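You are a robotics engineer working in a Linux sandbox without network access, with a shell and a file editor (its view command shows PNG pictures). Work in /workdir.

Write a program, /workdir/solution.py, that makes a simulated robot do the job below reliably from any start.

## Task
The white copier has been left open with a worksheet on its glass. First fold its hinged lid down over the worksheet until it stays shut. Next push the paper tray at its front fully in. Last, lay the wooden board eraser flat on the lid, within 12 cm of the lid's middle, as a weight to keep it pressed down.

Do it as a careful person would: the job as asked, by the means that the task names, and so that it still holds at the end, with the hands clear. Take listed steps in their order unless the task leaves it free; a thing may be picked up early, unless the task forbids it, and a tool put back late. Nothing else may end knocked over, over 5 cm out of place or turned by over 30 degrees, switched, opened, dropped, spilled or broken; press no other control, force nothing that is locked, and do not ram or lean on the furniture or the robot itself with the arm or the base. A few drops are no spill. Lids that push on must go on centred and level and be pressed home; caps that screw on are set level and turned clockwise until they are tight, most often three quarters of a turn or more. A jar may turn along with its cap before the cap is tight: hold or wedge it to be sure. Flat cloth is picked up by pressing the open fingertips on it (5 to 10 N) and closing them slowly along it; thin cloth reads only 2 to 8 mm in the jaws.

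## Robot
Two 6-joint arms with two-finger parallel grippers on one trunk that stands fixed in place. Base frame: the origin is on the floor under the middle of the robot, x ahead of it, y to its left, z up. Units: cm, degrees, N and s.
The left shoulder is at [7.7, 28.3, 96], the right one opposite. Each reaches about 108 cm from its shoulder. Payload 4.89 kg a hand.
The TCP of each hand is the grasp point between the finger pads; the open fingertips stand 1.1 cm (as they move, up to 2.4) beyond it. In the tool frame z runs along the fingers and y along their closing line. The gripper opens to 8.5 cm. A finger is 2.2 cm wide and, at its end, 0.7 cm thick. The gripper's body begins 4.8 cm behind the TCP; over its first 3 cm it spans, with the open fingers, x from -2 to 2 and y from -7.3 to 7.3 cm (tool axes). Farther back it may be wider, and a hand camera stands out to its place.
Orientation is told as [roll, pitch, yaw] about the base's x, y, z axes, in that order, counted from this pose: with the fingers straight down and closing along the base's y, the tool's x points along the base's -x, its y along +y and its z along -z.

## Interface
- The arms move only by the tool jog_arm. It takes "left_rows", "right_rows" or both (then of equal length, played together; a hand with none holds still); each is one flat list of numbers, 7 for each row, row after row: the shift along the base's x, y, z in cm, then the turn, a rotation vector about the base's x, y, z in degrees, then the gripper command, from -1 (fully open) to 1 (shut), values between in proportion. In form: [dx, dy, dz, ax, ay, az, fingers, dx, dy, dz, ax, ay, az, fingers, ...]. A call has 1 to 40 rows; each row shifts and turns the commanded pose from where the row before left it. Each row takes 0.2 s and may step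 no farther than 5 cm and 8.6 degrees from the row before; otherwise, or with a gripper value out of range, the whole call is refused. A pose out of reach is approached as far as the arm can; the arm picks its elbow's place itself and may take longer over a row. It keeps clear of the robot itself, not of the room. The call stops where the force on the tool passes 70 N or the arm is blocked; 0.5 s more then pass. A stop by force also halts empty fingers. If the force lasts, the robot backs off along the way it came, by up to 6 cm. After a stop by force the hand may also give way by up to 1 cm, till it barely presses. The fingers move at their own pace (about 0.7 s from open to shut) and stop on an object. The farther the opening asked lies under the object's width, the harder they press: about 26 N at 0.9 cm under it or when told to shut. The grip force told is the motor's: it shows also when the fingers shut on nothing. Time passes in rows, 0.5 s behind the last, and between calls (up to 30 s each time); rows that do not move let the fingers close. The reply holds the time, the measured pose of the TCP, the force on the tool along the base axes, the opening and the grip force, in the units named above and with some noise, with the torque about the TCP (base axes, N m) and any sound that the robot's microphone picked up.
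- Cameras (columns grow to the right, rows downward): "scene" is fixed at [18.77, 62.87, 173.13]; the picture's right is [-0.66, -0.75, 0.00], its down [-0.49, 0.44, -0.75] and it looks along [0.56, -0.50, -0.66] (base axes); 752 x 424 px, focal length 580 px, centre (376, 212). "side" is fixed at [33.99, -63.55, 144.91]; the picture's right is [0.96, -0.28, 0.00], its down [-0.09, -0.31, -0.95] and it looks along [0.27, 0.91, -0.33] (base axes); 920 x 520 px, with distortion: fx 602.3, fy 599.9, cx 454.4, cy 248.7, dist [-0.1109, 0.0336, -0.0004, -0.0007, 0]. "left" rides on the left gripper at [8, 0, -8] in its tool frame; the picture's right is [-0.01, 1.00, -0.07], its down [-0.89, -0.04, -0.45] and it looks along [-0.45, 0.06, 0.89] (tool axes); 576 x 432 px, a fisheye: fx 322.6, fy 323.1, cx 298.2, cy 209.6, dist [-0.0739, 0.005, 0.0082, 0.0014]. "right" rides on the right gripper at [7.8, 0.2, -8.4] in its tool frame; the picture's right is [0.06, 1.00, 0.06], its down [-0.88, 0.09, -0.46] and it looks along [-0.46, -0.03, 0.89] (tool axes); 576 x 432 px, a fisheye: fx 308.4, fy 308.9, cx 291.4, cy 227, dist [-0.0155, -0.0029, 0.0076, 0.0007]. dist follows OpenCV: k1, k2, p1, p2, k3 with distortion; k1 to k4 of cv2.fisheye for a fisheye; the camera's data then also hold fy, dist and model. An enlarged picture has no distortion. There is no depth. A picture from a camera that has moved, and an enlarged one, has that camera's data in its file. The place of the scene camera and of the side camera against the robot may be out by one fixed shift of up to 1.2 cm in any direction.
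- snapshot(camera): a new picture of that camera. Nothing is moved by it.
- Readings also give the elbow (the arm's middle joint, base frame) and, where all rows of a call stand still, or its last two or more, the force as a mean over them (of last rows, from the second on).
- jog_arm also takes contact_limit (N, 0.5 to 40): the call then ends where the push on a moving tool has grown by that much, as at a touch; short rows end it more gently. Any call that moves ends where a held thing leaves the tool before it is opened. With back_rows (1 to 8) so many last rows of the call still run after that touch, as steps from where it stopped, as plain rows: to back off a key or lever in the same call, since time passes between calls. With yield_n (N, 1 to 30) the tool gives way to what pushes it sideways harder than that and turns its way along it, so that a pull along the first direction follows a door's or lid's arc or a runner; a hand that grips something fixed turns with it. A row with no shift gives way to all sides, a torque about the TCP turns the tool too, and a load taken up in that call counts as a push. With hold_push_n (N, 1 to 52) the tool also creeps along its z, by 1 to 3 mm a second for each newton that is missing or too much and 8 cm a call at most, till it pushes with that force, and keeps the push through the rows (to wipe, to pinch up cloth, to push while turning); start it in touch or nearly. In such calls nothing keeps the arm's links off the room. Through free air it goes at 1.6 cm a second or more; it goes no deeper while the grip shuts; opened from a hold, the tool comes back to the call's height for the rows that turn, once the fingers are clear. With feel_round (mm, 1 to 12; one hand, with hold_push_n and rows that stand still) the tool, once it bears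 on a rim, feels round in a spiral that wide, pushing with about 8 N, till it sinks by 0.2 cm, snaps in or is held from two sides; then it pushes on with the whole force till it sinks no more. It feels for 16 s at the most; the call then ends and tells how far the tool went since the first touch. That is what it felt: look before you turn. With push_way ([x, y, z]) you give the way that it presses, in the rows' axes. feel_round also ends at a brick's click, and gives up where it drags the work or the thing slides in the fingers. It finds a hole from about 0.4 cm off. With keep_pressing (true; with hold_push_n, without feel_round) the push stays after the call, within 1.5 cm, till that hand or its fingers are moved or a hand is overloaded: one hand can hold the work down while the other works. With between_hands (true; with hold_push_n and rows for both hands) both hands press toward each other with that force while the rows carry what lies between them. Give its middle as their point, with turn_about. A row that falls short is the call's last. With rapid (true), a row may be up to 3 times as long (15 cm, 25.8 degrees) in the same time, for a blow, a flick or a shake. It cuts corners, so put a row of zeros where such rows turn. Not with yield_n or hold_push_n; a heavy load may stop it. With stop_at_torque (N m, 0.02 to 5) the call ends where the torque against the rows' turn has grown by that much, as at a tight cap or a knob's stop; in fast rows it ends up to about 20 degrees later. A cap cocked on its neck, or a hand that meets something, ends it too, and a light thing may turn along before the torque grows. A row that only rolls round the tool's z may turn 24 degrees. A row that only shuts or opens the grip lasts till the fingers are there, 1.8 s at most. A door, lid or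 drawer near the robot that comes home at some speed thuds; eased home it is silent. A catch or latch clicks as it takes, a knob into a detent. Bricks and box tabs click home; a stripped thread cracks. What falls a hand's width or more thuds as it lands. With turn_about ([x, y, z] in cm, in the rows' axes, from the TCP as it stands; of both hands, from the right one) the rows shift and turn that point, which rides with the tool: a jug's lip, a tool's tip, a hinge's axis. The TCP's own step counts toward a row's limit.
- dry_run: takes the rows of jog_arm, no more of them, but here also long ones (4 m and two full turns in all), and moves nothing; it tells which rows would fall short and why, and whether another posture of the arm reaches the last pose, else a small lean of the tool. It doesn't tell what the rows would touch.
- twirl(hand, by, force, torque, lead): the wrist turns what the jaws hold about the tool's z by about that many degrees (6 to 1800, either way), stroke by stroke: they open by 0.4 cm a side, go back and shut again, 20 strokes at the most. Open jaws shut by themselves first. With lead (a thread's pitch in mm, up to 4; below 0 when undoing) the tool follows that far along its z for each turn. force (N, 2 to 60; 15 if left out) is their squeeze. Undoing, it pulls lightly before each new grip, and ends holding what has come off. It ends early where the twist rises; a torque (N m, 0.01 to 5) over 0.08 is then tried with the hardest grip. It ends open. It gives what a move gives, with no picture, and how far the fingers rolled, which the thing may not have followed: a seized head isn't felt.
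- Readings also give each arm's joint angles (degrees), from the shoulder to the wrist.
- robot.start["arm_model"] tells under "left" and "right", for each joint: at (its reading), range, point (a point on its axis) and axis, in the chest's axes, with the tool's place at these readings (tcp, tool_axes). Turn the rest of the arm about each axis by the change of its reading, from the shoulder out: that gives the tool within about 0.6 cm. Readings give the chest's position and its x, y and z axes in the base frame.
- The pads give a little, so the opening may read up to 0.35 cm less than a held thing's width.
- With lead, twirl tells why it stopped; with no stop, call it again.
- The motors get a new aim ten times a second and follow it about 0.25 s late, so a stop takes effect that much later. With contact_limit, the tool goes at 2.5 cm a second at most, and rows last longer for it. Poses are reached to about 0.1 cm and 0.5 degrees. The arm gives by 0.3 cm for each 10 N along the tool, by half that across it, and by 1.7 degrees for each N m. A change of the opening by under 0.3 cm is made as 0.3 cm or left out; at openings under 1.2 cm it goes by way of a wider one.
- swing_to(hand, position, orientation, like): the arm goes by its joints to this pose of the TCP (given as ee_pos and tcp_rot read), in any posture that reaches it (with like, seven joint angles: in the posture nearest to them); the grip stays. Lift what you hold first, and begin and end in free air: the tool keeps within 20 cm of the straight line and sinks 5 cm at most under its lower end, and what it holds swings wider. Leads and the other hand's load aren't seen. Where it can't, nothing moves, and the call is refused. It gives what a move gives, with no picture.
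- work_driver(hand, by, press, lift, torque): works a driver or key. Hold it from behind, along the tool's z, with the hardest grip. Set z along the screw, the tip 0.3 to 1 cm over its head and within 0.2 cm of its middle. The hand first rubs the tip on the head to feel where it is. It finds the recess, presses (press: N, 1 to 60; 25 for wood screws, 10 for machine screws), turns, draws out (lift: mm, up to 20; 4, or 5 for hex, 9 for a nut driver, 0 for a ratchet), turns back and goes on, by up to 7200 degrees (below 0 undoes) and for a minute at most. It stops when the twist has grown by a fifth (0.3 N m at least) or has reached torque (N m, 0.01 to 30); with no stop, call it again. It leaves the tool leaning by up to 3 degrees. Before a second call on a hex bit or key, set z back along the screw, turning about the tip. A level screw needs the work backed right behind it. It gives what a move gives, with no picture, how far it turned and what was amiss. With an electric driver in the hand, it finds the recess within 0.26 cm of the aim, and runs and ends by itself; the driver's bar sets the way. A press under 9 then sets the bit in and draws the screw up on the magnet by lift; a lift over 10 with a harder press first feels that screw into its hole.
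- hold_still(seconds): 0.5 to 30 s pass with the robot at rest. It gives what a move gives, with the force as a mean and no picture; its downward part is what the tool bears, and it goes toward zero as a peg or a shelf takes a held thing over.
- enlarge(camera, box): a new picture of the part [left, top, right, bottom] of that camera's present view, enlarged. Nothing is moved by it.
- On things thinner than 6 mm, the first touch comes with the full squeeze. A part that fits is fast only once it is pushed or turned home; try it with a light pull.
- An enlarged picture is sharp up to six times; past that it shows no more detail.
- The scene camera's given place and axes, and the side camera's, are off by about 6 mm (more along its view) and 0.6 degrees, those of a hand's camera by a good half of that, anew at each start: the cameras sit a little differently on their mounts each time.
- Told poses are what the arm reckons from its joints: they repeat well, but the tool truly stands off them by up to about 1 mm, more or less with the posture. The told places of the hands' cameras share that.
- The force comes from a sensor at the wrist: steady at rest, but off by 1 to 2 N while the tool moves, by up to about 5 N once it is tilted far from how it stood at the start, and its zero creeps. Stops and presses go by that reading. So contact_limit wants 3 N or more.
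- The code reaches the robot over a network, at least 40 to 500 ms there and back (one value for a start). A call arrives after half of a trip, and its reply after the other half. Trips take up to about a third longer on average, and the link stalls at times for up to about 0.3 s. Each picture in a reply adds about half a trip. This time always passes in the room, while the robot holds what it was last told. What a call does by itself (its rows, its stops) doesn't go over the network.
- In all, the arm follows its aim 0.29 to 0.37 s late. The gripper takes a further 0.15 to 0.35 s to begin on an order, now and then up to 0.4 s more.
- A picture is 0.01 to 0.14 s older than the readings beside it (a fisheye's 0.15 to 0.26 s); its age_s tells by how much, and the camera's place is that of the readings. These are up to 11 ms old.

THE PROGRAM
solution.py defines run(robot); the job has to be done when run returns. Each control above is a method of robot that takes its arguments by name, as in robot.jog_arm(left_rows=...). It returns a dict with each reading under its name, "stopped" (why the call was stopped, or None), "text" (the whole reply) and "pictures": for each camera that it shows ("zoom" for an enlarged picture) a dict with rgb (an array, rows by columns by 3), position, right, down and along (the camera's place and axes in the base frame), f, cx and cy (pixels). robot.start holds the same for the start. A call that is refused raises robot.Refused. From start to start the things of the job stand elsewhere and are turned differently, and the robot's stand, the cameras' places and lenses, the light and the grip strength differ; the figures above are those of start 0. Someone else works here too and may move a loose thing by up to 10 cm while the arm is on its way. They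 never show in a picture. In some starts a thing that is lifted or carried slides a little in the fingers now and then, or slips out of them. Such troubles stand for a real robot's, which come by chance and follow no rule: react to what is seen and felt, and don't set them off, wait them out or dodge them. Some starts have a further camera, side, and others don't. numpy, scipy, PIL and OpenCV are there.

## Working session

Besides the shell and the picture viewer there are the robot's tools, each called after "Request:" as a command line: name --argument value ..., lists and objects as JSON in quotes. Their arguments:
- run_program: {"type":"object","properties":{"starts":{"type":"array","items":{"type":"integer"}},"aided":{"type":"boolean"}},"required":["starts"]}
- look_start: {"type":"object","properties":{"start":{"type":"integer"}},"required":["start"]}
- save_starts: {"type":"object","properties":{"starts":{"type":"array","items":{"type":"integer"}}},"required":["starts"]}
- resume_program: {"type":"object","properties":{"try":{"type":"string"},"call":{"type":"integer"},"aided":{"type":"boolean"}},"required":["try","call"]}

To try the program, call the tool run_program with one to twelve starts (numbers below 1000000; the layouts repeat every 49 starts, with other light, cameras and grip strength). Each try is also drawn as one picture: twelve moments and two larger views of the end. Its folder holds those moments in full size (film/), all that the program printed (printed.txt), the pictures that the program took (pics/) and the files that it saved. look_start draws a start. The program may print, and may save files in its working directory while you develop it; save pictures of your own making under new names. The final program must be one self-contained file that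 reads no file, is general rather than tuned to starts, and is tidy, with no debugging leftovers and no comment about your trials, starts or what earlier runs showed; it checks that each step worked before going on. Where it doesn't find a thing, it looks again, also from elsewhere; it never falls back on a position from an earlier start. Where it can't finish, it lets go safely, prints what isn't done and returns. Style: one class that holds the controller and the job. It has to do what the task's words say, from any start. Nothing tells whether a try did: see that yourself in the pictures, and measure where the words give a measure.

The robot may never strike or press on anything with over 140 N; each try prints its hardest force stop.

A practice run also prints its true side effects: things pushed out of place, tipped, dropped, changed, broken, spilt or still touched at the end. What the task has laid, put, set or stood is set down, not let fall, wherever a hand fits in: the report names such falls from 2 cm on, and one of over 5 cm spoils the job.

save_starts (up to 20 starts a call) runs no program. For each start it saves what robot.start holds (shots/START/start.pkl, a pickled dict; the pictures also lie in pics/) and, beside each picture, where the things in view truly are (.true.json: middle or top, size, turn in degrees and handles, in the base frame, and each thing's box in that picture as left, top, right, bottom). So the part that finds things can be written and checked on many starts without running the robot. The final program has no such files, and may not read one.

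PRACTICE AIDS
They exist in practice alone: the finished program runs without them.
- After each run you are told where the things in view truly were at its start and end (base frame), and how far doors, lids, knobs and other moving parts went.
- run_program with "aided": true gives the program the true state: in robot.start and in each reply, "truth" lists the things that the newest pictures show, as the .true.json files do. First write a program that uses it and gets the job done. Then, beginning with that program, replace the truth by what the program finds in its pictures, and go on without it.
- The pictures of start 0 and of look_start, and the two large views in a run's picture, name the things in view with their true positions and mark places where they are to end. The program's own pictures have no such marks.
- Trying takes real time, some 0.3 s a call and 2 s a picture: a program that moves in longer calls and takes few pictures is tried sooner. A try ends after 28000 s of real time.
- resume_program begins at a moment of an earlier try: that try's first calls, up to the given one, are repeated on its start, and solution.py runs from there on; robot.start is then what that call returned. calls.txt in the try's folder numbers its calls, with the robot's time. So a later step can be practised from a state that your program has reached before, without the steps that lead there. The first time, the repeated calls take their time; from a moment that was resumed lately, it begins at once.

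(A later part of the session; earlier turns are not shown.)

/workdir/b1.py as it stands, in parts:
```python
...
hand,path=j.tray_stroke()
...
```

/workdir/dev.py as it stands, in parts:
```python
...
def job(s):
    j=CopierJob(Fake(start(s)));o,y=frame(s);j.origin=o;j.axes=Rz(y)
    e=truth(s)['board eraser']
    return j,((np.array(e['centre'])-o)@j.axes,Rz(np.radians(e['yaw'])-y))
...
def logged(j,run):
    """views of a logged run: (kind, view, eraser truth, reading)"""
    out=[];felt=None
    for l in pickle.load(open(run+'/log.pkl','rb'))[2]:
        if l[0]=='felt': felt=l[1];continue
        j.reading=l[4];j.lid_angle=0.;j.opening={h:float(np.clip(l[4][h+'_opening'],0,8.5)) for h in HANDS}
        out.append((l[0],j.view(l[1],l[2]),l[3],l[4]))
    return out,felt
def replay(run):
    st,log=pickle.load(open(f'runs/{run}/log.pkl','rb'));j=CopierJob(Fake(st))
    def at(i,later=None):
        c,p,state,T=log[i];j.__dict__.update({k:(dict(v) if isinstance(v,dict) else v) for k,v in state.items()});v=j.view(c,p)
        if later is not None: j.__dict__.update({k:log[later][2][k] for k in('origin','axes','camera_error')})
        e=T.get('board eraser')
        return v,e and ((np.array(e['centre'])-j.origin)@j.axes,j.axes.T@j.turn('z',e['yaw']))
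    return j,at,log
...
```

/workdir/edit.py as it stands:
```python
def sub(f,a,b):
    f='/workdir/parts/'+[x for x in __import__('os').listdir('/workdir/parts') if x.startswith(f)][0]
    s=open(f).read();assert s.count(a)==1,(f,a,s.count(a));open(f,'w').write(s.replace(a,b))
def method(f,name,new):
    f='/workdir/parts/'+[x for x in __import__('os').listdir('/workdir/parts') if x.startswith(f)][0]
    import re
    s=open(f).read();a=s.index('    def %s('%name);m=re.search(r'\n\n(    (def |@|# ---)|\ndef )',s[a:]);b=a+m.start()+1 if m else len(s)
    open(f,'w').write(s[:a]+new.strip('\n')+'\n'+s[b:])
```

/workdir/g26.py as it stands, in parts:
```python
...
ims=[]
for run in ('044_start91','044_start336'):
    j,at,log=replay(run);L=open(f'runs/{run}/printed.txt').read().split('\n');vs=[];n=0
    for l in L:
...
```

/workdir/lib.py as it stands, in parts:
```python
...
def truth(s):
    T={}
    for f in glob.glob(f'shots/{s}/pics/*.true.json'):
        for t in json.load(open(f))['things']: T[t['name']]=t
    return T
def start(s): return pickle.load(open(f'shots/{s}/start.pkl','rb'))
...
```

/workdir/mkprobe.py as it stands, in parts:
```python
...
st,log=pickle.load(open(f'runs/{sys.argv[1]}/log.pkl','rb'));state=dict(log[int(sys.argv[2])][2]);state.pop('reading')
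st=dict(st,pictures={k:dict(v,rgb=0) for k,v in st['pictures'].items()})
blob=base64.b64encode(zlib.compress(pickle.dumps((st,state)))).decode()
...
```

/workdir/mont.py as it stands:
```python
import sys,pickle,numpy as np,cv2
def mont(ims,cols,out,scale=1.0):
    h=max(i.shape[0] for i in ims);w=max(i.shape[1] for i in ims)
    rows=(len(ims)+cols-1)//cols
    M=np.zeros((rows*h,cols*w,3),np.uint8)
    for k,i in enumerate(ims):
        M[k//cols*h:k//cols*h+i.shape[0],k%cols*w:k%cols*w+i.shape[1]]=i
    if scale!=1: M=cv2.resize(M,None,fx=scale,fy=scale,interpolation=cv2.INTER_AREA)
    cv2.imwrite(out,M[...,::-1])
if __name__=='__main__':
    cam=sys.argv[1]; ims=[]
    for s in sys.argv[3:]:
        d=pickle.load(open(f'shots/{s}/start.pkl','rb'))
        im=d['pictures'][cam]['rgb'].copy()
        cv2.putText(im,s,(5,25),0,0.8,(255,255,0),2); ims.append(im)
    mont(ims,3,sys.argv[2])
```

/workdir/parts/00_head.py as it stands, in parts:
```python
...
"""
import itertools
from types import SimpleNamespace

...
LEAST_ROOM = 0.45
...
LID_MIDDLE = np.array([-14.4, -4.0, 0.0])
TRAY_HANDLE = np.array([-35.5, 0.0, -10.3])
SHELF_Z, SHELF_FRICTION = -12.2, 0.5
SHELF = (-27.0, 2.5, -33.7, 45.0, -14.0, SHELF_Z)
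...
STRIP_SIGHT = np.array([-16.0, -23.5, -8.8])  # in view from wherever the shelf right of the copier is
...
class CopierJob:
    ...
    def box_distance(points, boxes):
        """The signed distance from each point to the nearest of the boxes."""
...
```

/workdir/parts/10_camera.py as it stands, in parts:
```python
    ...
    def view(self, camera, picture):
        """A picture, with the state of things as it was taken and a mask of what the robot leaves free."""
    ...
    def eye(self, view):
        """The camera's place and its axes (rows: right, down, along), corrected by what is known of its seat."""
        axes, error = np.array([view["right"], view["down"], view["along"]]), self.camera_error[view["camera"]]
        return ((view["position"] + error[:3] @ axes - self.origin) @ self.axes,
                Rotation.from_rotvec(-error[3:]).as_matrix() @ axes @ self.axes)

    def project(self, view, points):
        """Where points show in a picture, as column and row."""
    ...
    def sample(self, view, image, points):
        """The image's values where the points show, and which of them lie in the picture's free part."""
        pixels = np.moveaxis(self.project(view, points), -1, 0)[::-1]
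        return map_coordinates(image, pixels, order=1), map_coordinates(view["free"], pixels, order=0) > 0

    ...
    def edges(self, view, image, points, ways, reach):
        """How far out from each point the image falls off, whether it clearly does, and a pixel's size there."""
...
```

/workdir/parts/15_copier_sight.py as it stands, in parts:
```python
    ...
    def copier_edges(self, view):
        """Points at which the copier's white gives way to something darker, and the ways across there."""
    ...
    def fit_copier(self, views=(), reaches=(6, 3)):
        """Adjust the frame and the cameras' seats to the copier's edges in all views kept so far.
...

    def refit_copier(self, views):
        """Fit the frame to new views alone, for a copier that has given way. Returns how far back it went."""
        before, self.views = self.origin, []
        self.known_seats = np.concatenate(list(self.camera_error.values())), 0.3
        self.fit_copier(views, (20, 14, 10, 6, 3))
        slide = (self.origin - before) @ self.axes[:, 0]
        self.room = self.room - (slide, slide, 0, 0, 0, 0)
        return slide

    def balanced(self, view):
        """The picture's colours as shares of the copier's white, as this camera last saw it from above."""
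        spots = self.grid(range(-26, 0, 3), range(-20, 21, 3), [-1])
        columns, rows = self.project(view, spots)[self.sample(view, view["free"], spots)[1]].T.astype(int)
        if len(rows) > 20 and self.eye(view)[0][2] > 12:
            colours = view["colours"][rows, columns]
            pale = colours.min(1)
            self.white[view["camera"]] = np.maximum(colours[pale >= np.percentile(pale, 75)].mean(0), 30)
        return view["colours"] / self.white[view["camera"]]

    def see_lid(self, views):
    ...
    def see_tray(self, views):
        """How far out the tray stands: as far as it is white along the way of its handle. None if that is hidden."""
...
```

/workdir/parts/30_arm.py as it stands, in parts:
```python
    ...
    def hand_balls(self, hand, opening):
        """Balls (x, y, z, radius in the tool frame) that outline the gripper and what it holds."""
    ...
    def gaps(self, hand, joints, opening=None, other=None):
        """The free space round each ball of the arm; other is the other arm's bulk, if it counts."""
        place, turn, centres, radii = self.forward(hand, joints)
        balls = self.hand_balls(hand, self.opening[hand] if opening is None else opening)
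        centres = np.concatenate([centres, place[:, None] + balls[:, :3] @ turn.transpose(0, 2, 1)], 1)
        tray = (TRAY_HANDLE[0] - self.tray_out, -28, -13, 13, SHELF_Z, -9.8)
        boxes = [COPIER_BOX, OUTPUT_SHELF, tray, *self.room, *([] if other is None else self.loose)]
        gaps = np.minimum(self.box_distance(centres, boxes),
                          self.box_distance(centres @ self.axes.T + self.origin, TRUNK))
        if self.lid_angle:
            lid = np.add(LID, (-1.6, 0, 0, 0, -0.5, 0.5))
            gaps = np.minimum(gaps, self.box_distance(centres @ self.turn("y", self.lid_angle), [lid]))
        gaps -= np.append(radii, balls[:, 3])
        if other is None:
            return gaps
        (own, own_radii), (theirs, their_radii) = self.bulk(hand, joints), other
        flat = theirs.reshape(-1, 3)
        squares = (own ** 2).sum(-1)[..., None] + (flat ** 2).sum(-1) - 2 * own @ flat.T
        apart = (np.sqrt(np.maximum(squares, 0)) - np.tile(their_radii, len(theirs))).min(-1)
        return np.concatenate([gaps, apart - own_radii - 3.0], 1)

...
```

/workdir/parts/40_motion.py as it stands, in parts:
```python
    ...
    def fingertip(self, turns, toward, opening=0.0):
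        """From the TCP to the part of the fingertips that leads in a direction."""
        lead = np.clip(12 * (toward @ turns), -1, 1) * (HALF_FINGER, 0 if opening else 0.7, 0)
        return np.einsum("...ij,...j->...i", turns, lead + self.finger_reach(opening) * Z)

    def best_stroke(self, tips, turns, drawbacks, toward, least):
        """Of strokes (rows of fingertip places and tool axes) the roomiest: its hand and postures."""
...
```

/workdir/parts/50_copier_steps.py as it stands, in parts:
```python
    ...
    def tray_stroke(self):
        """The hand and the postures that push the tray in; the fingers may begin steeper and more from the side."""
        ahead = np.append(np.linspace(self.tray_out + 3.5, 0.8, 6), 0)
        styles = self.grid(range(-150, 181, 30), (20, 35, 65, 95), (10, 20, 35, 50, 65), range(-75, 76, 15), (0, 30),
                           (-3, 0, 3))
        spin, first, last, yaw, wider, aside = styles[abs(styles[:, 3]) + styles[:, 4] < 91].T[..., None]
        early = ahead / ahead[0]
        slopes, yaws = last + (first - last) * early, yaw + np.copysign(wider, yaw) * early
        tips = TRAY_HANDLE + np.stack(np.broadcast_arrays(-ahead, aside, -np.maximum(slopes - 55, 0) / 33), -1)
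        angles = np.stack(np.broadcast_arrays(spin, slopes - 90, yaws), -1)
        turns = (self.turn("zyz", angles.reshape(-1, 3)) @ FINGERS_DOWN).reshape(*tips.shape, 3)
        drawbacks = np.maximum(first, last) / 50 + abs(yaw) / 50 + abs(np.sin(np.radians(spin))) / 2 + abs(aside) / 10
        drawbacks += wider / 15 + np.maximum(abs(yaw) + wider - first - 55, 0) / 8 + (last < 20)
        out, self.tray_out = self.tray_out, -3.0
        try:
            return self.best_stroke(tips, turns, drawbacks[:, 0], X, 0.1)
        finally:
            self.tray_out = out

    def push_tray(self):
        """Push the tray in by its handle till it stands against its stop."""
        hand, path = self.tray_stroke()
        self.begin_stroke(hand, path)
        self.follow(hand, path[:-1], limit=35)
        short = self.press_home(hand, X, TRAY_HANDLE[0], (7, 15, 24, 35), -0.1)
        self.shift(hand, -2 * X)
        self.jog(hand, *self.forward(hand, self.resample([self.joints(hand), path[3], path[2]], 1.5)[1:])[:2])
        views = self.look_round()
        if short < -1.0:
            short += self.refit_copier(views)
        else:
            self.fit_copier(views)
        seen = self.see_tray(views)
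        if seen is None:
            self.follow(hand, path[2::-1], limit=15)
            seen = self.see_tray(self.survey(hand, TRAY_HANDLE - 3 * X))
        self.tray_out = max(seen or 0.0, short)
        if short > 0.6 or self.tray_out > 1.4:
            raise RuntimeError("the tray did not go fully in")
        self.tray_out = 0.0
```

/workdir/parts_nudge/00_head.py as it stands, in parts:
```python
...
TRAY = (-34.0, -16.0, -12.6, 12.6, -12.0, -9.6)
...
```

View /workdir/runs/045_start91/film.png

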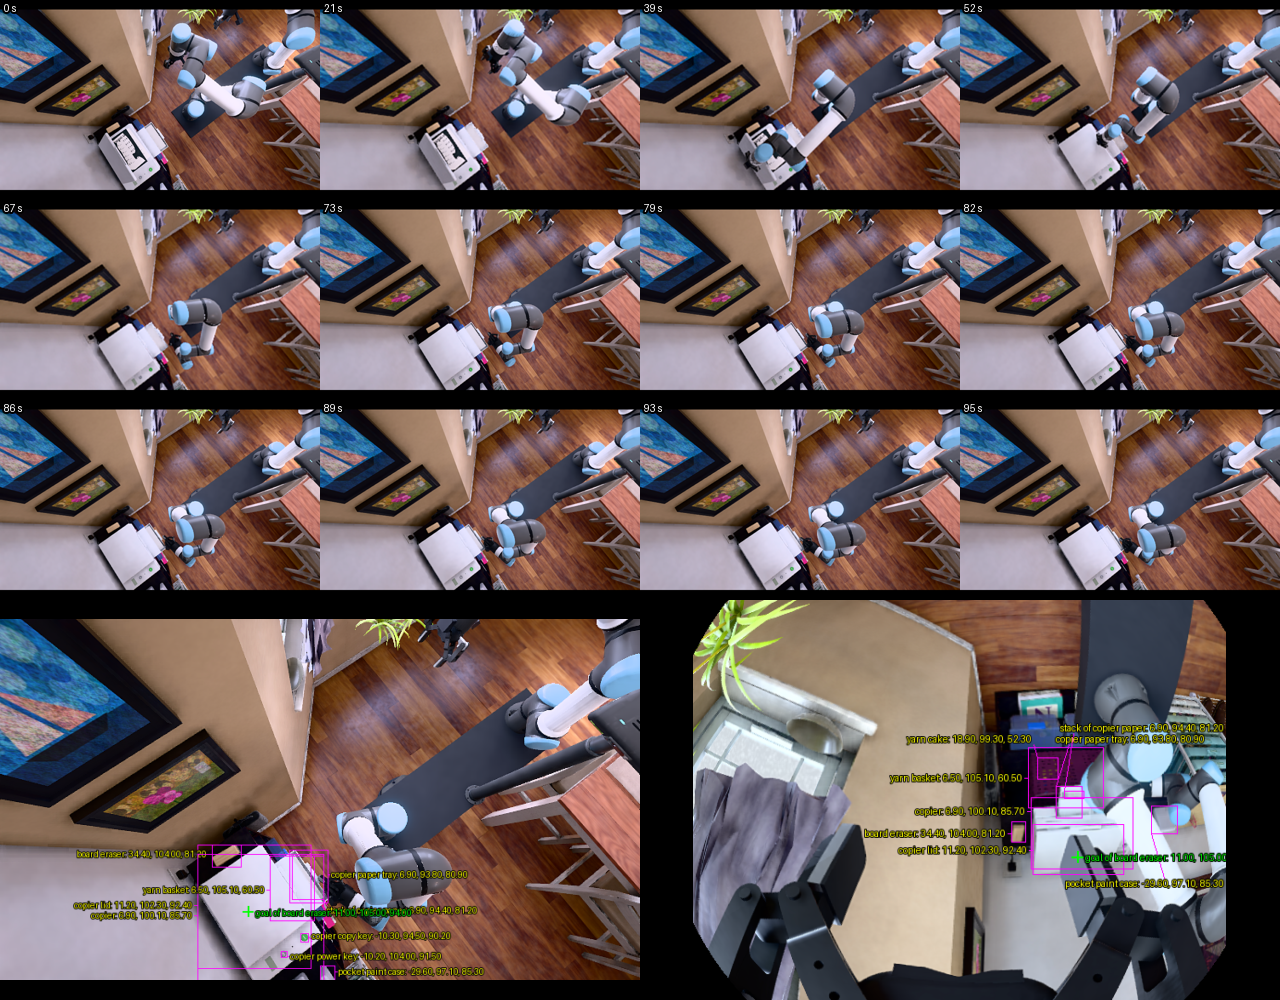

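```bash
cd /workdir && python - <<'EOF'
from lib import *
for s in (0,42): print(truth(s)['copier paper tray']); print(truth(s).get('stack of copier paper'))
EOF
cat g22.py g23.py; cat lib.py
```

```text
{'name': 'copier paper tray', 'centre': [61.9, 24.2, 80.9], 'handles': [[50.9, 13.2, 81.5]], 'moves': 'slides', 'axis': [-0.71, -0.71, 0.0], 'now': 9.38, 'shut_open': [0.0, 22.0], 'box': [157, 146, 290, 258]}
None
{'name': 'copier paper tray', 'centre': [6.9, 89.6, 80.5], 'handles': [[6.8, 74.1, 81.1]], 'moves': 'slides', 'axis': [-0.01, -1.0, 0.0], 'now': 9.44, 'shut_open': [0.0, 22.0], 'box': [459, -40, 578, 114]}
None
import dev
from dev import *
from multiprocessing import Pool
np.set_printoptions(precision=0,suppress=True,linewidth=220)
def desc(j,h,path):
    R=j.forward(h,path[[0,-1]])[1];z=R[:,:,2]
    return '%s slope %s yaw %s xz %.1f bend %.0f %s'%(h[0],np.degrees(np.arcsin(-z[:,2])),np.degrees(np.arctan2(z[:,1],z[:,0])),R[1,2,0],path[:,2].max(),worst(j.gaps(h,path[-1:],0.)[0],1))
def one(a):
    dx,dy,out,lim=a;dev.JOINTS_HIGH[2]=lim
    j,e=job(42);j.origin=j.origin+j.axes@(dx,dy,0);j.lid_angle=0;j.tray_out=out;t=time.process_time()
    try: h,p=j.tray_stroke();j.tray_out=-3;return '%s %s %.1fs'%(a,desc(j,h,p),time.process_time()-t)
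    except RuntimeError: return '%s -'%(a,)
if __name__=='__main__':
  with Pool(2) as p:
    for o in p.imap(one,[(dx,dy,out,lim) for lim in (146,152) for dx,dy,out in ((0,0,9.5),(0,0,12),(-4,0,10),(-8,0,10),(6,0,10),(12,0,10),(0,10,10),(0,-10,10),(-6,-8,11))]): print(o)
from dev import *
from g22 import desc
from multiprocessing import Pool
OLD={};exec(''.join(open(f).read() for f in sorted(glob.glob('parts_v5/*.py'))),OLD)
def one(s):
    out=[];T=truth(s);o,y=frame(s)
    for C in (OLD['CopierJob'],CopierJob):
        j=C(Fake(start(s)));t=time.process_time()
        err=np.linalg.norm(j.origin-o);t=time.process_time()-t
        j.origin,j.axes=o,Rz(y);j.lid_angle=T['copier lid']['now'];j.tray_out=T['copier paper tray']['now']
        a=j.lid_stroke();j.lid_angle=0
        try: b=j.tray_stroke();j.tray_out=-3;b=desc(j,*b)
        except RuntimeError: b='-'
        out.append((desc(j,*a),b,'%.1f'%err,t))
    return s,out
with Pool(2) as p:
    R=p.map(one,[*range(48),91,140,189,238,287])
for s,(a,b) in R:
    for x,y in zip(a[:3],b[:3]):
        if x!=y: print(s,x,' => ',y)
print('spot cpu',np.mean([[a[3],b[3]] for s,(a,b) in R],0).round(1).tolist(),'bad spots',[(s,b[2]) for s,(a,b) in R if float(b[2])>4])
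import json,glob,pickle,os,sys
import numpy as np,cv2
from mont import mont
def truth(s):
    T={}
    for f in glob.glob(f'shots/{s}/pics/*.true.json'):
        for t in json.load(open(f))['things']: T[t['name']]=t
    return T
def start(s): return pickle.load(open(f'shots/{s}/start.pkl','rb'))
def Rz(a): c,s=np.cos(a),np.sin(a); return np.array([[c,-s,0],[s,c,0],[0,0,1.]])
def frame_of(T):
    l=T['copier lid'];tr=T['copier paper tray']
    o=np.array(l['pivot']); d=o-np.array(tr['handles'][0])
    return o,np.arctan2(d[1],d[0])
def frame(s): return frame_of(truth(s))
def project(c,P):
    P=np.asarray(P,float)-c['position']
    x=P@c['right'];y=P@c['down'];z=P@c['along']
    m=c.get('model');fy=c.get('fy',c['f'])
    if m=='fisheye':
        r=np.hypot(x,y)+1e-12;t=np.arctan2(r,z);k=c['dist']
        td=t*(1+k[0]*t**2+k[1]*t**4+k[2]*t**6+k[3]*t**8)
        a=x/r*td;b=y/r*td
    else:
        a=x/z;b=y/z
        if m=='radial':
            k1,k2,p1,p2,k3=c['dist'];r2=a*a+b*b;g=1+k1*r2+k2*r2**2+k3*r2**3
            a,b=a*g+2*p1*a*b+p2*(r2+2*a*a),b*g+p1*(r2+2*b*b)+2*p2*a*b
    return np.stack([c['f']*a+c['cx'],fy*b+c['cy']],-1)
def ortho(c,o,yaw,org,du,dv,w,h):
    R=Rz(yaw);U,V=np.meshgrid(np.arange(w),np.arange(h))
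    P=np.array(org)+U[...,None]*np.array(du)+V[...,None]*np.array(dv)
    p=project(c,P@R.T+o).astype(np.float32)-0.5
    return cv2.remap(c['rgb'],p[...,0],p[...,1],cv2.INTER_CUBIC)
def ray(c,uv):
    uv=np.asarray(uv,float)
    a=(uv[...,0]-c['cx'])/c['f'];b=(uv[...,1]-c['cy'])/c.get('fy',c['f']);m=c.get('model')
    if m=='fisheye':
        td=np.hypot(a,b)+1e-12;t=td.copy();k=c['dist']
        for _ in range(20): t=td/(1+k[0]*t**2+k[1]*t**4+k[2]*t**6+k[3]*t**8)
        d=np.stack([a/td*np.sin(t),b/td*np.sin(t),np.cos(t)],-1)
    else:
        if m=='radial':
            k1,k2,p1,p2,k3=c['dist'];x,y=a,b
            for _ in range(20):
                r2=x*x+y*y;g=1+k1*r2+k2*r2**2+k3*r2**3
                x,y=(a-2*p1*x*y-p2*(r2+2*x*x))/g,(b-p1*(r2+2*y*y)-2*p2*x*y)/g
            a,b=x,y
        d=np.stack([a,b,np.ones_like(a)],-1);d/=np.linalg.norm(d,axis=-1,keepdims=True)
    return d@np.array([c['right'],c['down'],c['along']])
def local(c,o,C):
    c=dict(c);c['position']=(c['position']-o)@C
    for k in('right','down','along'): c[k]=c[k]@C
    return c
def tri(obs):
    A=np.zeros((3,3));b=np.zeros(3)
    for c,uv in obs:
        d=ray(c,np.array(uv)+.5);M=np.eye(3)-np.outer(d,d);A+=M;b+=M@c['position']
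    return np.linalg.solve(A,b)
def hit(c,uv,ax,v):
    d=ray(c,np.array(uv)+.5);return c['position']+d*(v-c['position'][ax])/d[ax]
np.set_printoptions(precision=2,suppress=True,linewidth=200)
```

```bash
cd /workdir && cat > g27.py <<'EOF'
from dev import *
j,at,log=replay('044_start91')
ims=[]
def crop(v,half=70,sc=4):
    c=j.project(v,TRAY_HANDLE-9.4*X+3*X).astype(int)
    im=cv2.resize(cv2.getRectSubPix(v['rgb'],(2*half,2*half),(float(c[0]),float(c[1]))),None,fx=sc,fy=sc,interpolation=cv2.INTER_CUBIC)
    return im
for s in (0,3,7,9):
    j,e=job(s);T=truth(s);out=T['copier paper tray']['now']
    for c,p in start(s)['pictures'].items():
        v=j.view(c,p);d=np.linalg.norm(j.eye(v)[0]-TRAY_HANDLE)/v['f']
        P=TRAY_HANDLE-out*X
        pts=np.array([P+(1.5,y,z) for y in (-13,13) for z in (0.5,)]+[P])
        px=j.project(v,pts);ok=j.sample(v,v['free'],pts)[1].all()
        if ok and d<0.19:
            c0=px.mean(0);half=int(18/d);sc=420/(2*half)
            im=cv2.resize(cv2.getRectSubPix(v['rgb'],(2*half,2*half),(float(c0[0]),float(c0[1]))),(420,420),interpolation=cv2.INTER_CUBIC)
            for q in px: cv2.circle(im,((q-c0)*sc+210).astype(int).tolist(),2,(255,0,0),-1)
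            ims.append(im)
print(len(ims))
ims=ims[:6]+[ims[0]*0]*(6-len(ims[:6]))
cv2.imwrite('v/tray2.png',np.vstack([np.hstack(ims[:3]),np.hstack(ims[3:])])[...,::-1])
EOF
python g27.py
```

```text
4
```

View /workdir/v/tray2.png

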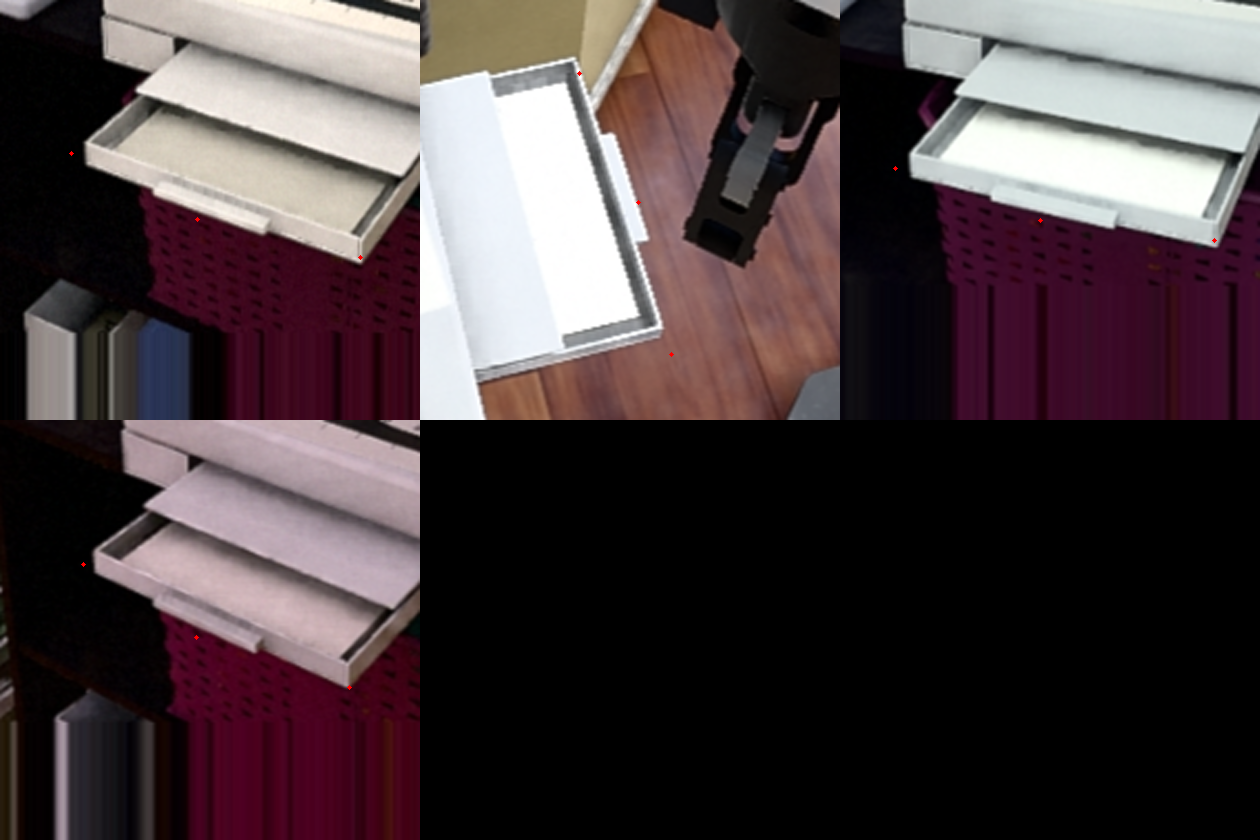

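```bash
cd /workdir && rm -rf parts_v6 && cp -r parts parts_v6 && python - <<'EOF'
from edit import *
sub('00','''TRAY_HANDLE = np.array([-35.5, 0.0, -10.3])
''','''TRAY, TRAY_HANDLE = (-34.2, -28.0, -12.0, 12.0, -12.2, -9.8), np.array([-35.5, 0.0, -10.3])
''')
sub('50','''        out, self.tray_out = self.tray_out, -3.0
        try:
            return self.best_stroke(tips, turns, drawbacks[:, 0], X, 0.1)
''','''        balls = self.hand_balls(self.working, 0.0)
        riding = tips - self.fingertip(turns, X) + np.outer(np.minimum(ahead, self.tray_out), X)
        gaps = self.box_distance(riding[..., None, :] + balls[:, :3] @ turns.swapaxes(-1, -2), [TRAY]) - balls[:, 3]
        fit = gaps.min((1, 2)) > LEAST_ROOM
        out, self.tray_out = self.tray_out, -3.0
        try:
            return self.best_stroke(tips[fit], turns[fit], drawbacks[fit, 0], X, 0.1)
''')
EOF
sed -i 's/for lim in (146,152)/for lim in (152,)/' g22.py; python g22.py; sed -i 's/parts_v5/parts_v6/' g23.py; python g23.py
```

```text
(0, 0, 9.5, 152) l slope [35. 20.] yaw [-90. -60.] xz -0.0 bend 144 pad 0.11 0.9s
(0, 0, 12, 152) l slope [35. 20.] yaw [-90. -60.] xz -0.0 bend 145 pad 0.11 0.8s
(-4, 0, 10, 152) l slope [35. 20.] yaw [-90. -60.] xz -0.0 bend 148 pad 0.11 0.5s
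(-8, 0, 10, 152) -
(6, 0, 10, 152) l slope [85. 65.] yaw [180.   0.] xz -0.4 bend 147 pad 0.15 2.0s
(12, 0, 10, 152) l slope [85. 50.] yaw [180.   0.] xz -0.6 bend 146 pad 0.34 2.6s
(0, 10, 10, 152) l slope [85. 50.] yaw [150. -30.] xz 0.6 bend 152 pad 0.26 0.9s
(0, -10, 10, 152) l slope [85. 65.] yaw [-180.   -0.] xz -0.4 bend 152 pad 0.15 0.9s
(-6, -8, 11, 152) -
42 l slope [35. 10.] yaw [-90. -60.] xz 0.9 bend 139 tip 0.60  =>  l slope [35. 20.] yaw [-90. -60.] xz -0.0 bend 144 pad 0.11
91 l slope [35. 10.] yaw [-90. -60.] xz 0.9 bend 139 tip 0.60  =>  l slope [35. 20.] yaw [-90. -60.] xz -0.0 bend 144 pad 0.11
140 l slope [35. 10.] yaw [-90. -60.] xz 0.9 bend 139 tip 0.60  =>  l slope [35. 20.] yaw [-90. -60.] xz -0.0 bend 144 pad 0.11
189 l slope [35. 10.] yaw [-90. -60.] xz 0.9 bend 139 tip 0.60  =>  l slope [35. 20.] yaw [-90. -60.] xz -0.0 bend 144 pad 0.11
238 l slope [35. 10.] yaw [-90. -60.] xz 0.9 bend 139 tip 0.60  =>  l slope [35. 20.] yaw [-90. -60.] xz -0.0 bend 144 pad 0.11
287 l slope [35. 10.] yaw [-90. -60.] xz 0.9 bend 139 tip 0.60  =>  l slope [35. 20.] yaw [-90. -60.] xz 0.0 bend 144 pad 0.11
spot cpu [0.0, 0.0] bad spots [(0, '131.2'), (1, '131.8'), (2, '133.6'), (3, '129.6'), (4, '133.7'), (5, '137.3'), (6, '132.1'), (7, '133.8'), (8, '142.6'), (9, '137.8'), (10, '142.7'), (11, '134.3'), (12, '132.0'), (13, '137.2'), (14, '130.0'), (15, '130.3'), (16, '139.8'), (17, '140.2'), (18, '135.1'), (19, '130.4'), (20, '139.3'), (21, '129.0'), (22, '127.9'), (23, '138.7'), (24, '138.9'), (25, '133.8'), (26, '134.0'), (27, '131.3'), (28, '129.2'), (29, '129.5'), (30, '138.7'), (31, '130.1'), (32, '148.6'), (33, '130.0'), (34, '130.1'), (35, '142.9'), (36, '132.4'), (37, '128.7'), (38, '139.4'), (39, '132.7'), (40, '138.3'), (41, '131.5'), (42, '149.8'), (43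, '128.8'), (44, '142.4'), (45, '139.4'), (46, '130.9'), (47, '142.1'), (91, '149.8'), (140, '149.8'), (189, '149.8'), (238, '149.8'), (287, '149.8')]
```

```bash
cd /workdir && cat > g28.py <<'EOF'
from dev import *
import re
from multiprocessing import Pool
def one(run):
    txt=open(f'runs/{run}/printed.txt').read().split('\n')
    sh=[i for i,l in enumerate(txt) if l.startswith('SHORT')]
    if len(sh)<2: return run+' -'
    ids=[]
    for l in txt[sh[1]:]:
        m=re.match(r'\s+view (\d+)',l)
        if m: ids.append(int(m[1]))
        elif ids: break
    j,at,log=replay(run)
    views=[at(i)[0] for i in ids]
    j.views=[];o,a,e=j.origin.copy(),j.axes.copy(),{k:v.copy() for k,v in j.camera_error.items()}
    def share():
        n=k=0;per=[]
        for v in views:
            p,w=j.copier_edges(v);miss,clear,px=j.edges(v,v['colours'].min(-1),p,w,3)
            a_,b_=(clear&(abs(miss)<1.5*px+.3)).sum(),j.sample(v,v['free'],p)[1].sum();k+=a_;n+=b_;per.append('%d/%d'%(a_,b_))
        return k/(n+20),per
    s0,p0=share();d=j.refit_copier(views);s1,p1=share()
    h=((j.origin+j.axes@TRAY_HANDLE)-(o+a@TRAY_HANDLE))@a
    return '%s %s s0 %.2f s1 %.2f handle %s yaw %.1f tray %s'%(run,txt[sh[1]],s0,s1,h.round(2),np.degrees(np.arcsin((a.T@j.axes)[1,0])),j.see_tray(views))
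runs=[os.path.basename(r) for n in ('034','036','039','040','043','044') for r in sorted(glob.glob(f'runs/{n}_*')) if os.path.exists(r+'/log.pkl')]
with Pool(2) as p:
    for o in p.imap(one,runs): print(o)
EOF
python g28.py | sed 's/_start/ /' | cut -c1-110
```

```text
034 68 SHORT -0.62 s0 0.72 s1 0.72 handle [ 0.01 -0.21 -0.01] yaw -0.0 tray 0.0
034 74 SHORT -0.16 s0 0.63 s1 0.64 handle [-0.3   0.06  0.01] yaw -0.4 tray 0.6000000000000001
034 75 SHORT -0.38 s0 0.76 s1 0.74 handle [0.03 0.21 0.02] yaw -0.1 tray 0.0
034 76 SHORT -0.45 s0 0.64 s1 0.62 handle [ 0.09 -0.05 -0.03] yaw 0.3 tray 0.0
034 77 SHORT -0.38 s0 0.68 s1 0.68 handle [ 0.09 -0.01 -0.02] yaw -0.2 tray 0.0
034 78 SHORT -0.26 s0 0.65 s1 0.65 handle [-0.03  0.05 -0.03] yaw -0.0 tray 0.0
034 79 SHORT -0.25 s0 0.65 s1 0.65 handle [-0.11  0.08  0.  ] yaw -0.1 tray 0.4
034 80 SHORT -0.46 s0 0.79 s1 0.79 handle [ 0.05  0.02 -0.01] yaw 0.1 tray 0.4
034 81 SHORT -0.08 s0 0.75 s1 0.75 handle [-0.08  0.06 -0.  ] yaw -0.1 tray 0.0
034 82 SHORT -0.53 s0 0.66 s1 0.67 handle [0.04 0.05 0.  ] yaw 0.1 tray 0.0
034 83 SHORT -0.38 s0 0.68 s1 0.67 handle [-0.05  0.01  0.01] yaw 0.1 tray 0.6000000000000001
034 84 SHORT 0.07 s0 0.70 s1 0.69 handle [-0.14  0.39 -0.04] yaw -0.1 tray 0.0
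036 103 SHORT -0.34 s0 0.79 s1 0.79 handle [-0.02  0.03  0.  ] yaw -0.0 tray 0.0
036 107 SHORT -0.24 s0 0.75 s1 0.76 handle [-0.19  0.06 -0.  ] yaw 0.1 tray 0.0
036 108 SHORT -0.35 s0 0.56 s1 0.54 handle [0.12 0.08 0.01] yaw 0.0 tray 0.0
036 110 SHORT -0.06 s0 0.57 s1 0.57 handle [ 0.02  0.2  -0.03] yaw -0.3 tray 0.0
036 118 SHORT 0.10 s0 0.62 s1 0.59 handle [-0.13  0.09  0.01] yaw -0.2 tray 0.0
036 120 SHORT -0.71 s0 0.69 s1 0.70 handle [-0.11 -0.02  0.03] yaw -0.2 tray 0.0
036 122 SHORT 0.02 s0 0.80 s1 0.80 handle [-0.16 -0.    0.02] yaw -0.1 tray 0.0
036 128 SHORT -0.18 s0 0.69 s1 0.70 handle [-0.06  0.07  0.01] yaw -0.1 tray 0.4
036 130 SHORT -0.03 s0 0.66 s1 0.67 handle [-0.07  0.05 -0.01] yaw -0.1 tray 0.0
036 72 SHORT -0.21 s0 0.78 s1 0.80 handle [-0.08  0.11 -0.  ] yaw -0.1 tray 0.0
036 79 SHORT -0.28 s0 0.65 s1 0.65 handle [-0.12  0.07  0.  ] yaw -0.1 tray 0.4
036 81 SHORT -0.09 s0 0.75 s1 0.75 handle [-0.07  0.04 -0.  ] yaw -0.0 tray 0.0
039 147 SHORT -0.42 s0 0.62 s1 0.64 handle [ 0.09  0.06 -0.  ] yaw -0.1 tray 0.0
039 152 SHORT -0.41 s0 0.79 s1 0.79 handle [-0.02 -0.01  0.  ] yaw 0.1 tray 0.0
039 155 SHORT -0.13 s0 0.75 s1 0.77 handle [-0.07  0.09 -0.  ] yaw -0.1 tray 0.0
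039 156 SHORT -0.09 s0 0.69 s1 0.67 handle [-0.13  0.01 -0.  ] yaw -0.1 tray 0.0
039 157 SHORT -0.24 s0 0.73 s1 0.73 handle [0.02 0.02 0.01] yaw -0.1 tray 0.4
039 160 SHORT -0.19 s0 0.73 s1 0.72 handle [-0.11  0.05  0.  ] yaw -0.1 tray 0.0
039 165 SHORT -0.11 s0 0.72 s1 0.71 handle [0.01 0.02 0.01] yaw -0.1 tray 0.0
039 167 SHORT -0.22 s0 0.70 s1 0.70 handle [-0.07  0.04 -0.  ] yaw -0.0 tray 0.0
039 170 SHORT -0.04 s0 0.59 s1 0.59 handle [-0.18  0.03  0.  ] yaw -0.1 tray 0.0
039 171 SHORT -0.03 s0 0.76 s1 0.75 handle [-0.09  0.02 -0.  ] yaw -0.1 tray 0.0
039 177 SHORT -0.43 s0 0.67 s1 0.68 handle [-0.1   0.08 -0.01] yaw -0.1 tray 0.0
039 179 SHORT -0.21 s0 0.74 s1 0.76 handle [-0.12  0.04  0.  ] yaw -0.1 tray 0.0
040 148 SHORT -0.76 s0 0.80 s1 0.80 handle [-0.01  0.04  0.02] yaw 0.0 tray 0.4
040 149 SHORT -0.40 s0 0.76 s1 0.77 handle [-0.11 -0.03  0.01] yaw -0.1 tray 0.4
040 150 SHORT -0.32 s0 0.84 s1 0.85 handle [-0.07 -0.08 -0.01] yaw -0.0 tray 0.0
040 151 SHORT -0.50 s0 0.48 s1 0.48 handle [-0.12  0.15  0.02] yaw -0.5 tray 0.0
040 153 SHORT -0.28 s0 0.78 s1 0.78 handle [-0.01 -0.05 -0.02] yaw -0.1 tray 0.0
040 154 SHORT -0.56 s0 0.83 s1 0.83 handle [-0.11  0.02 -0.03] yaw -0.2 tray 0.0
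040 158 SHORT -0.54 s0 0.78 s1 0.79 handle [-0.12 -0.04  0.01] yaw -0.2 tray 0.0
040 159 SHORT -0.43 s0 0.63 s1 0.65 handle [ 0.05  0.   -0.03] yaw 0.0 tray 0.0
040 161 SHORT -0.48 s0 0.73 s1 0.72 handle [0.   0.1  0.01] yaw -0.1 tray 0.0
040 162 SHORT -0.41 s0 0.67 s1 0.66 handle [ 0.02 -0.05 -0.04] yaw 0.3 tray 0.0
040 163 SHORT -0.10 s0 0.72 s1 0.72 handle [-0.06  0.09 -0.  ] yaw -0.1 tray 0.4
040 164 SHORT -0.01 s0 0.67 s1 0.67 handle [-0.09  0.07  0.02] yaw -0.0 tray 0.6000000000000001
043 189 -
043 200 SHORT -0.12 s0 0.72 s1 0.71 handle [-0.05  0.04 -0.  ] yaw 0.0 tray 0.0
043 211 SHORT -0.29 s0 0.45 s1 0.45 handle [-0.27 -0.11 -0.02] yaw 0.3 tray 0.0
043 287 SHORT -0.41 s0 0.76 s1 0.76 handle [-0.2  -0.02  0.01] yaw -0.1 tray 0.0
043 42 SHORT -0.77 s0 0.79 s1 0.79 handle [-0.12  0.11 -0.01] yaw -0.2 tray 0.0
044 140 SHORT -0.54 s0 0.82 s1 0.82 handle [-0.04  0.01 -0.02] yaw 0.0 tray 0.0
044 189 SHORT -0.65 s0 0.76 s1 0.76 handle [0.  0.1 0. ] yaw -0.1 tray 0.0
044 238 SHORT -0.63 s0 0.76 s1 0.76 handle [-0.03  0.01 -0.  ] yaw 0.0 tray 0.0
044 336 SHORT -0.53 s0 0.19 s1 0.76 handle [ 1.73 -0.02 -0.  ] yaw -3.7 tray 2.0
044 385 SHORT -0.54 s0 0.83 s1 0.83 handle [-0.07 -0.06  0.01] yaw 0.0 tray 0.0
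044 434 SHORT -0.36 s0 0.70 s1 0.70 handle [0.19 0.18 0.01] yaw -0.0 tray 0.0
044 483 SHORT 0.08 s0 0.86 s1 0.86 handle [-0.04 -0.01 -0.01] yaw -0.0 tray 0.8
044 91 SHORT -0.37 s0 0.40 s1 0.75 handle [ 1.87  0.38 -0.01] yaw -2.4 tray 2.0
```

```bash
cd /workdir && python - <<'EOF'
from edit import *
method('15','refit_copier','''
    def refit_copier(self, views):
        """Add the views to the fit, or fit them alone if they show that the copier has given way.

        Returns how far back the tray's seat went.
        """
        kept = self.origin, self.axes, self.views, self.known_seats, copy.deepcopy(self.camera_error)
        marks = np.array([TRAY_HANDLE, STRIP_SIGHT])
        before = self.origin + marks @ self.axes.T
        self.views, self.known_seats = [], (np.concatenate(list(self.camera_error.values())), 0.3)
        share = self.fit_copier(views, (20, 14, 10, 6, 3))
        at_tray, at_side = marks - (before - self.origin) @ self.axes
        if share > 0.4 and np.linalg.norm(at_tray) > 0.7:
            self.room = self.room - np.repeat(at_side, 2)
            return at_tray[0]
        self.origin, self.axes, self.views, self.known_seats, self.camera_error = kept
        self.fit_copier(views)
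        return 0.0
''')
sub('00','import itertools\n','import copy\nimport itertools\n')
sub('50','''        if short < -1.0:
            short += self.refit_copier(views)
        else:
            self.fit_copier(views)
''','''        short += self.refit_copier(views)
''')
sub('30','''        tray = (TRAY_HANDLE[0] - self.tray_out, -28, -13, 13, SHELF_Z, -9.8)
''','''        tray = (TRAY_HANDLE[0] - self.tray_out, *TRAY[1:])
''')
sub('00','(-34.2, -28.0, -12.0, 12.0, -12.2, -9.8)','(-34.2, -28.0, -13.0, 13.0, -12.2, -9.8)')
EOF
python g28.py | awk '{print $1,$9,$10,$11,$12,$13,$14,$15,$16}' | grep -v "\[0. 0. 0.\]" ; python g22.py; 
echo; for f in runs/03[469]_*/printed.txt runs/04[034]_*/printed.txt; do grep -E "gap -?[0-9.]+ 35" $f | head -1 | sed -E 's/.*F \[ *(-?[0-9.]+).*/\1/'; done | sort -n | tr '\n' ' '
```

```text
034_start68 [-0.11 -0.27 -0.01] yaw 0.1 tray 0.0 
034_start74 [-0.48 0.14 0. ] yaw -0.3 tray 0.6000000000000001
034_start75 [-0.23 -0.1 0.01] yaw 0.1 tray 0.0 
034_start76 [-0.09 0.26 -0. ] yaw 0.0 tray 0.0
034_start77 [-0.03 0.08 -0.02] yaw -0.3 tray 0.0 
034_start78 [-0.67 0.19 -0.04] yaw -0.1 tray 0.0 
034_start79 [-0.26 0.14 -0.01] yaw -0.0 tray 0.4 
034_start80 [ 0.09 0.24 -0. ] yaw 0.2 tray
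034_start81 [-0.24 0.39 -0.02] yaw -0.1 tray 0.0 
034_start82 [ 0.39 -0.16 -0. ] yaw 0.0 tray
034_start83 [-0.21 0.13 -0.01] yaw 0.0 tray 0.6000000000000001 
034_start84 [-0.23 0.3 -0.04] yaw 0.0 tray 0.0 
036_start103 [-0. 0.22 -0.01] yaw 0.2 tray 0.0 
036_start107 [-0.27 0.02 -0.01] yaw 0.6 tray 0.0 
036_start108 [ 0.47 -0.02 0.01] yaw -0.3 tray 0.0
036_start110 [-0.57 0.73 -0.03] yaw -0.5 tray 0.0 
036_start118 [-0.11 0.38 -0. ] yaw -0.2 tray 0.0
036_start120 [-0.16 -0.18 0.03] yaw -0.2 tray 0.0 
036_start122 [-0.15 -0.05 0.01] yaw -0.2 tray 0.0 
036_start128 [ 0.18 0.01 -0.01] yaw 0.1 tray 0.6000000000000001
036_start130 [-0.11 0.18 -0.01] yaw -0.2 tray 0.0 
036_start72 [-0.18 0.2 -0.01] yaw -0.0 tray 0.0 
036_start79 [-0.29 0.16 -0.01] yaw -0.1 tray 0.4 
036_start81 [-0.24 0.36 -0.02] yaw -0.1 tray 0.0 
039_start147 [ 0.24 -0.16 -0.03] yaw -0.1 tray 1.2000000000000002
039_start152 [-0.21 0.15 -0. ] yaw 0.2 tray 0.0
039_start155 [-0.56 0.33 -0.02] yaw -0.2 tray 0.0 
039_start156 [ 0.03 0.05 -0.01] yaw -0.3 tray 0.0
039_start157 [ 0.4 -0.17 -0. ] yaw -0.1 tray
039_start160 [-0.43 0.11 0. ] yaw 0.0 tray 0.0
039_start165 [ 0.04 0.09 -0. ] yaw -0.1 tray
039_start167 [-0.12 0.07 -0.01] yaw 0.1 tray 0.0 
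039_start170 [-0.04 -0.13 0. ] yaw -0.0 tray 0.0
039_start171 [ 0.3 -0.12 -0.02] yaw -0.2 tray 0.0
039_start177 [-0.67 0.16 -0.02] yaw -0.3 tray 0.0 
039_start179 [-0.24 0.2 -0.01] yaw 0.0 tray 0.0 
040_start148 [-0.15 -0.21 0.01] yaw -0.1 tray 0.0 
040_start149 [-0.2 -0.09 -0. ] yaw -0.0 tray 0.0
040_start150 [-0.29 -0.12 -0.02] yaw 0.0 tray 0.0 
040_start151 [-0.36 0.24 0.02] yaw -0.7 tray 0.0 
040_start153 [-0.16 0.08 -0.03] yaw -0.3 tray 0.0 
040_start154 [ 0.1 -0.11 -0.02] yaw -0.1 tray 0.0
040_start158 [-0.18 0.06 -0. ] yaw -0.1 tray 0.0
040_start159 [ 0.08 -0.19 -0.03] yaw 0.2 tray 0.0
040_start161 [-0.38 -0.07 -0. ] yaw 0.0 tray 0.0
040_start162 [-0.03 0.11 -0.03] yaw 0.4 tray 0.0 
040_start163 [ 0.31 0.07 -0.02] yaw -0.3 tray 0.4
040_start164 [-0.44 0.16 -0. ] yaw -0.2 tray 0.0
043_start189        
043_start200 [-0.23 0.03 -0.01] yaw -0.1 tray 0.0 
043_start211 [-0.37 0.05 -0.02] yaw -0.1 tray 0.0 
043_start287 [ 0.24 -0.63 0.01] yaw -0.2 tray 0.0
043_start42 [-0.3 -0.17 -0.01] yaw -0.2 tray 0.0 
044_start140 [-0.39 -0.16 -0.01] yaw 0.2 tray 0.0 
044_start189 [ 0.05 -0.03 -0. ] yaw -0.4 tray
044_start238 [-0.15 0.14 0. ] yaw 0.0 tray 0.0
044_start336 [ 1.73 -0.02 -0. ] yaw -3.7 tray
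044_start385 [ 0.31 -0.37 0.01] yaw 0.1 tray 0.6000000000000001
044_start434 [0.43 0.05 0.01] yaw -0.4 tray 0.0 
044_start483 [-0.71 0.19 -0.01] yaw -0.2 tray 0.0 
044_start91 [ 1.87 0.38 -0.01] yaw -2.4 tray 2.0
(0, 0, 9.5, 152) l slope [35. 20.] yaw [-90. -60.] xz -0.0 bend 144 pad 0.11 0.9s
(0, 0, 12, 152) l slope [35. 20.] yaw [-90. -60.] xz -0.0 bend 145 pad 0.11 0.9s
(-4, 0, 10, 152) l slope [35. 20.] yaw [-90. -60.] xz -0.0 bend 148 pad 0.11 0.5s
(-8, 0, 10, 152) -
(6, 0, 10, 152) l slope [85. 65.] yaw [180.   0.] xz -0.4 bend 147 pad 0.15 1.9s
(12, 0, 10, 152) l slope [85. 50.] yaw [180.   0.] xz -0.6 bend 146 pad 0.34 2.6s
(0, 10, 10, 152) l slope [85. 50.] yaw [150. -30.] xz 0.6 bend 152 pad 0.26 0.9s
(0, -10, 10, 152) l slope [85. 65.] yaw [-180.   -0.] xz -0.4 bend 152 pad 0.15 0.7s
(-6, -8, 11, 152) -

-16.1 -15.7 -15.1 -7.9 -7.7 -7.1 -7. -6.1 -6. -5.8 -5.5 -5. -5. -5. -4.7 -4.6 -4.5 -4.1 -3.9 -3.7 -3.3 -3.3 -3.3 -2.9 -2.8 -2.8 -2.8 -2.7 -2.7 -2.6 -2.6 -2.6 -2.3 -2.3 -2.3 -2.1 -2. -2. -1.8 -1.7 -1.7 -1.6 -1.6 -1.6 -1.5 -1.5 -1.1 -1. -0.4 -0.3 -0.2 -0.1 -0. 0.4 0.5 0.5 0.8 0.8 0.9 0.9 
```

```bash
cd /workdir && sed -n '/^PICK/,$p' runs/044_start238/printed.txt | cut -c1-150 | grep -v "plan\|^ *$" | head -60
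```

```text
PICK
  114.2 l 4 [-18.03 -23.12  14.12] F [-0.3  1.2 -0.6] op 7.04 gap 7.02 
  118.6 l 14 [-15.3  -25.81   4.78] F [-0.8  1.7  0.5] op 7.04 gap 3.27 
  124.1 l 12 [-12.39 -29.28  -4.32] F [-0.   1.6  0.5] op 7.04 gap 1.63 15
   view 22 left
ERASER [-14.11 -27.41 -10.47] -5 tilt 0 
  126.1 l 1 [-12.34 -29.15  -4.3 ] F [-0.8  1.5  0.4] op 7.04 gap 1.46 7
  129.5 l 12 [-12.26 -27.96  -8.65] F [-0.7  2.3  0.4] op 7.04 gap 0.95 7
  132.8 l 9 [-12.26 -28.    -8.43] F [0.1 1.8 3.4] op 5.0 gap 1.01 
  134.6 l 4 [-12.25 -28.02  -8.4 ] F [-0.8  1.4  4.8] op 5.0 gap 1.86 
LAY
   view 23 left
HELD [ 1.25 -0.    2.55] [ 1.28 -0.14  2.49] [-14.11 -27.45 -10.42] -4 tilt 0 
  142.2 l 18 [-12.23 -26.35   4.7 ] F [-0.4  0.8 -0.6] op 4.76 gap 1.95 12
  145.3 l 18 [-12.27 -23.98   7.23] F [-0.5  0.2  0. ] op 2.48 gap 3.14 12 stopped in row 5 (left hand): the held thing left the tool; the comman
SURVEY left [-16.  -23.5  -8.8]
  148.7 l 10 [-15.86 -24.86  14.2 ] F [-0.5  1.2 -0.7] op 0.0 gap 5.82 
   view 24 left
COPIER share 0.88 [  7.09 118.25  91.69] 89.67  0.6s
ERASER None 
SURVEY right [-16.  -23.5  -8.8]
SURVEY left [-20.  -25.5  -8.8]
  153.2 l 7 [-16.59 -25.11  13.95] F [-0.5  1.   1.1] op 0.0 gap 5.33 
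   view 25 left
COPIER share 0.88 [  7.09 118.25  91.69] 89.66  0.6s
ERASER None 
SURVEY right [-20.  -25.5  -8.8]
SURVEY left [-14.4  -4.    1. ]
  159.0 l 13 [-12.49  -7.76  23.66] F [0.1 0.5 0.2] op 0.0 gap 5.14 
   view 26 left
COPIER share 0.88 [  7.09 118.26  91.69] 89.66  0.6s
ERASER None 
SURVEY right [-14.4  -4.    1. ]
SURVEY left [-14.4  32.    0. ]
  165.7 l 17 [-12.47  28.2   22.59] F [0.1 1.2 0.5] op 0.0 gap 5.15 
   view 27 left
COPIER share 0.88 [  7.12 118.28  91.68] 89.59  0.7s
ERASER None 
SURVEY right [-14.4  32.    0. ]
TROUBLE RuntimeError('the eraser is not to be seen')
SURVEY left [-16.  -23.5  -8.8]
  173.6 l 23 [-14.67 -19.38  13.82] F [ 0.4 -1.1  0.3] op 0.0 gap 7.03 
   view 28 left
COPIER share 0.87 [  7.11 118.27  91.68] 89.59  0.7s
ERASER None 
SURVEY right [-16.  -23.5  -8.8]
SURVEY left [-20.  -25.5  -8.8]
  177.3 l 3 [-18.71 -21.29  13.82] F [-0.5 -0.8 -0.4] op 0.0 gap 7.03 
   view 29 left
COPIER share 0.87 [  7.11 118.27  91.68] 89.59  0.7s
ERASER None 
SURVEY right [-20.  -25.5  -8.8]
SURVEY left [-14.4  -4.    1. ]
  182.2 l 9 [-14.74  -0.63  23.85] F [ 0.2 -2.  -1.5] op 0.0 gap 7.01 
   view 30 left
COPIER share 0.88 [  7.11 118.28  91.68] 89.60  0.7s
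ERASER None 
SURVEY right [-14.4  -4.    1. ]
SURVEY left [-14.4  32.    0. ]
  191.3 l 29 [-14.    28.58  22.81] F [ 0.8  0.8 -0.3] op 0.0 gap 7.01 
```

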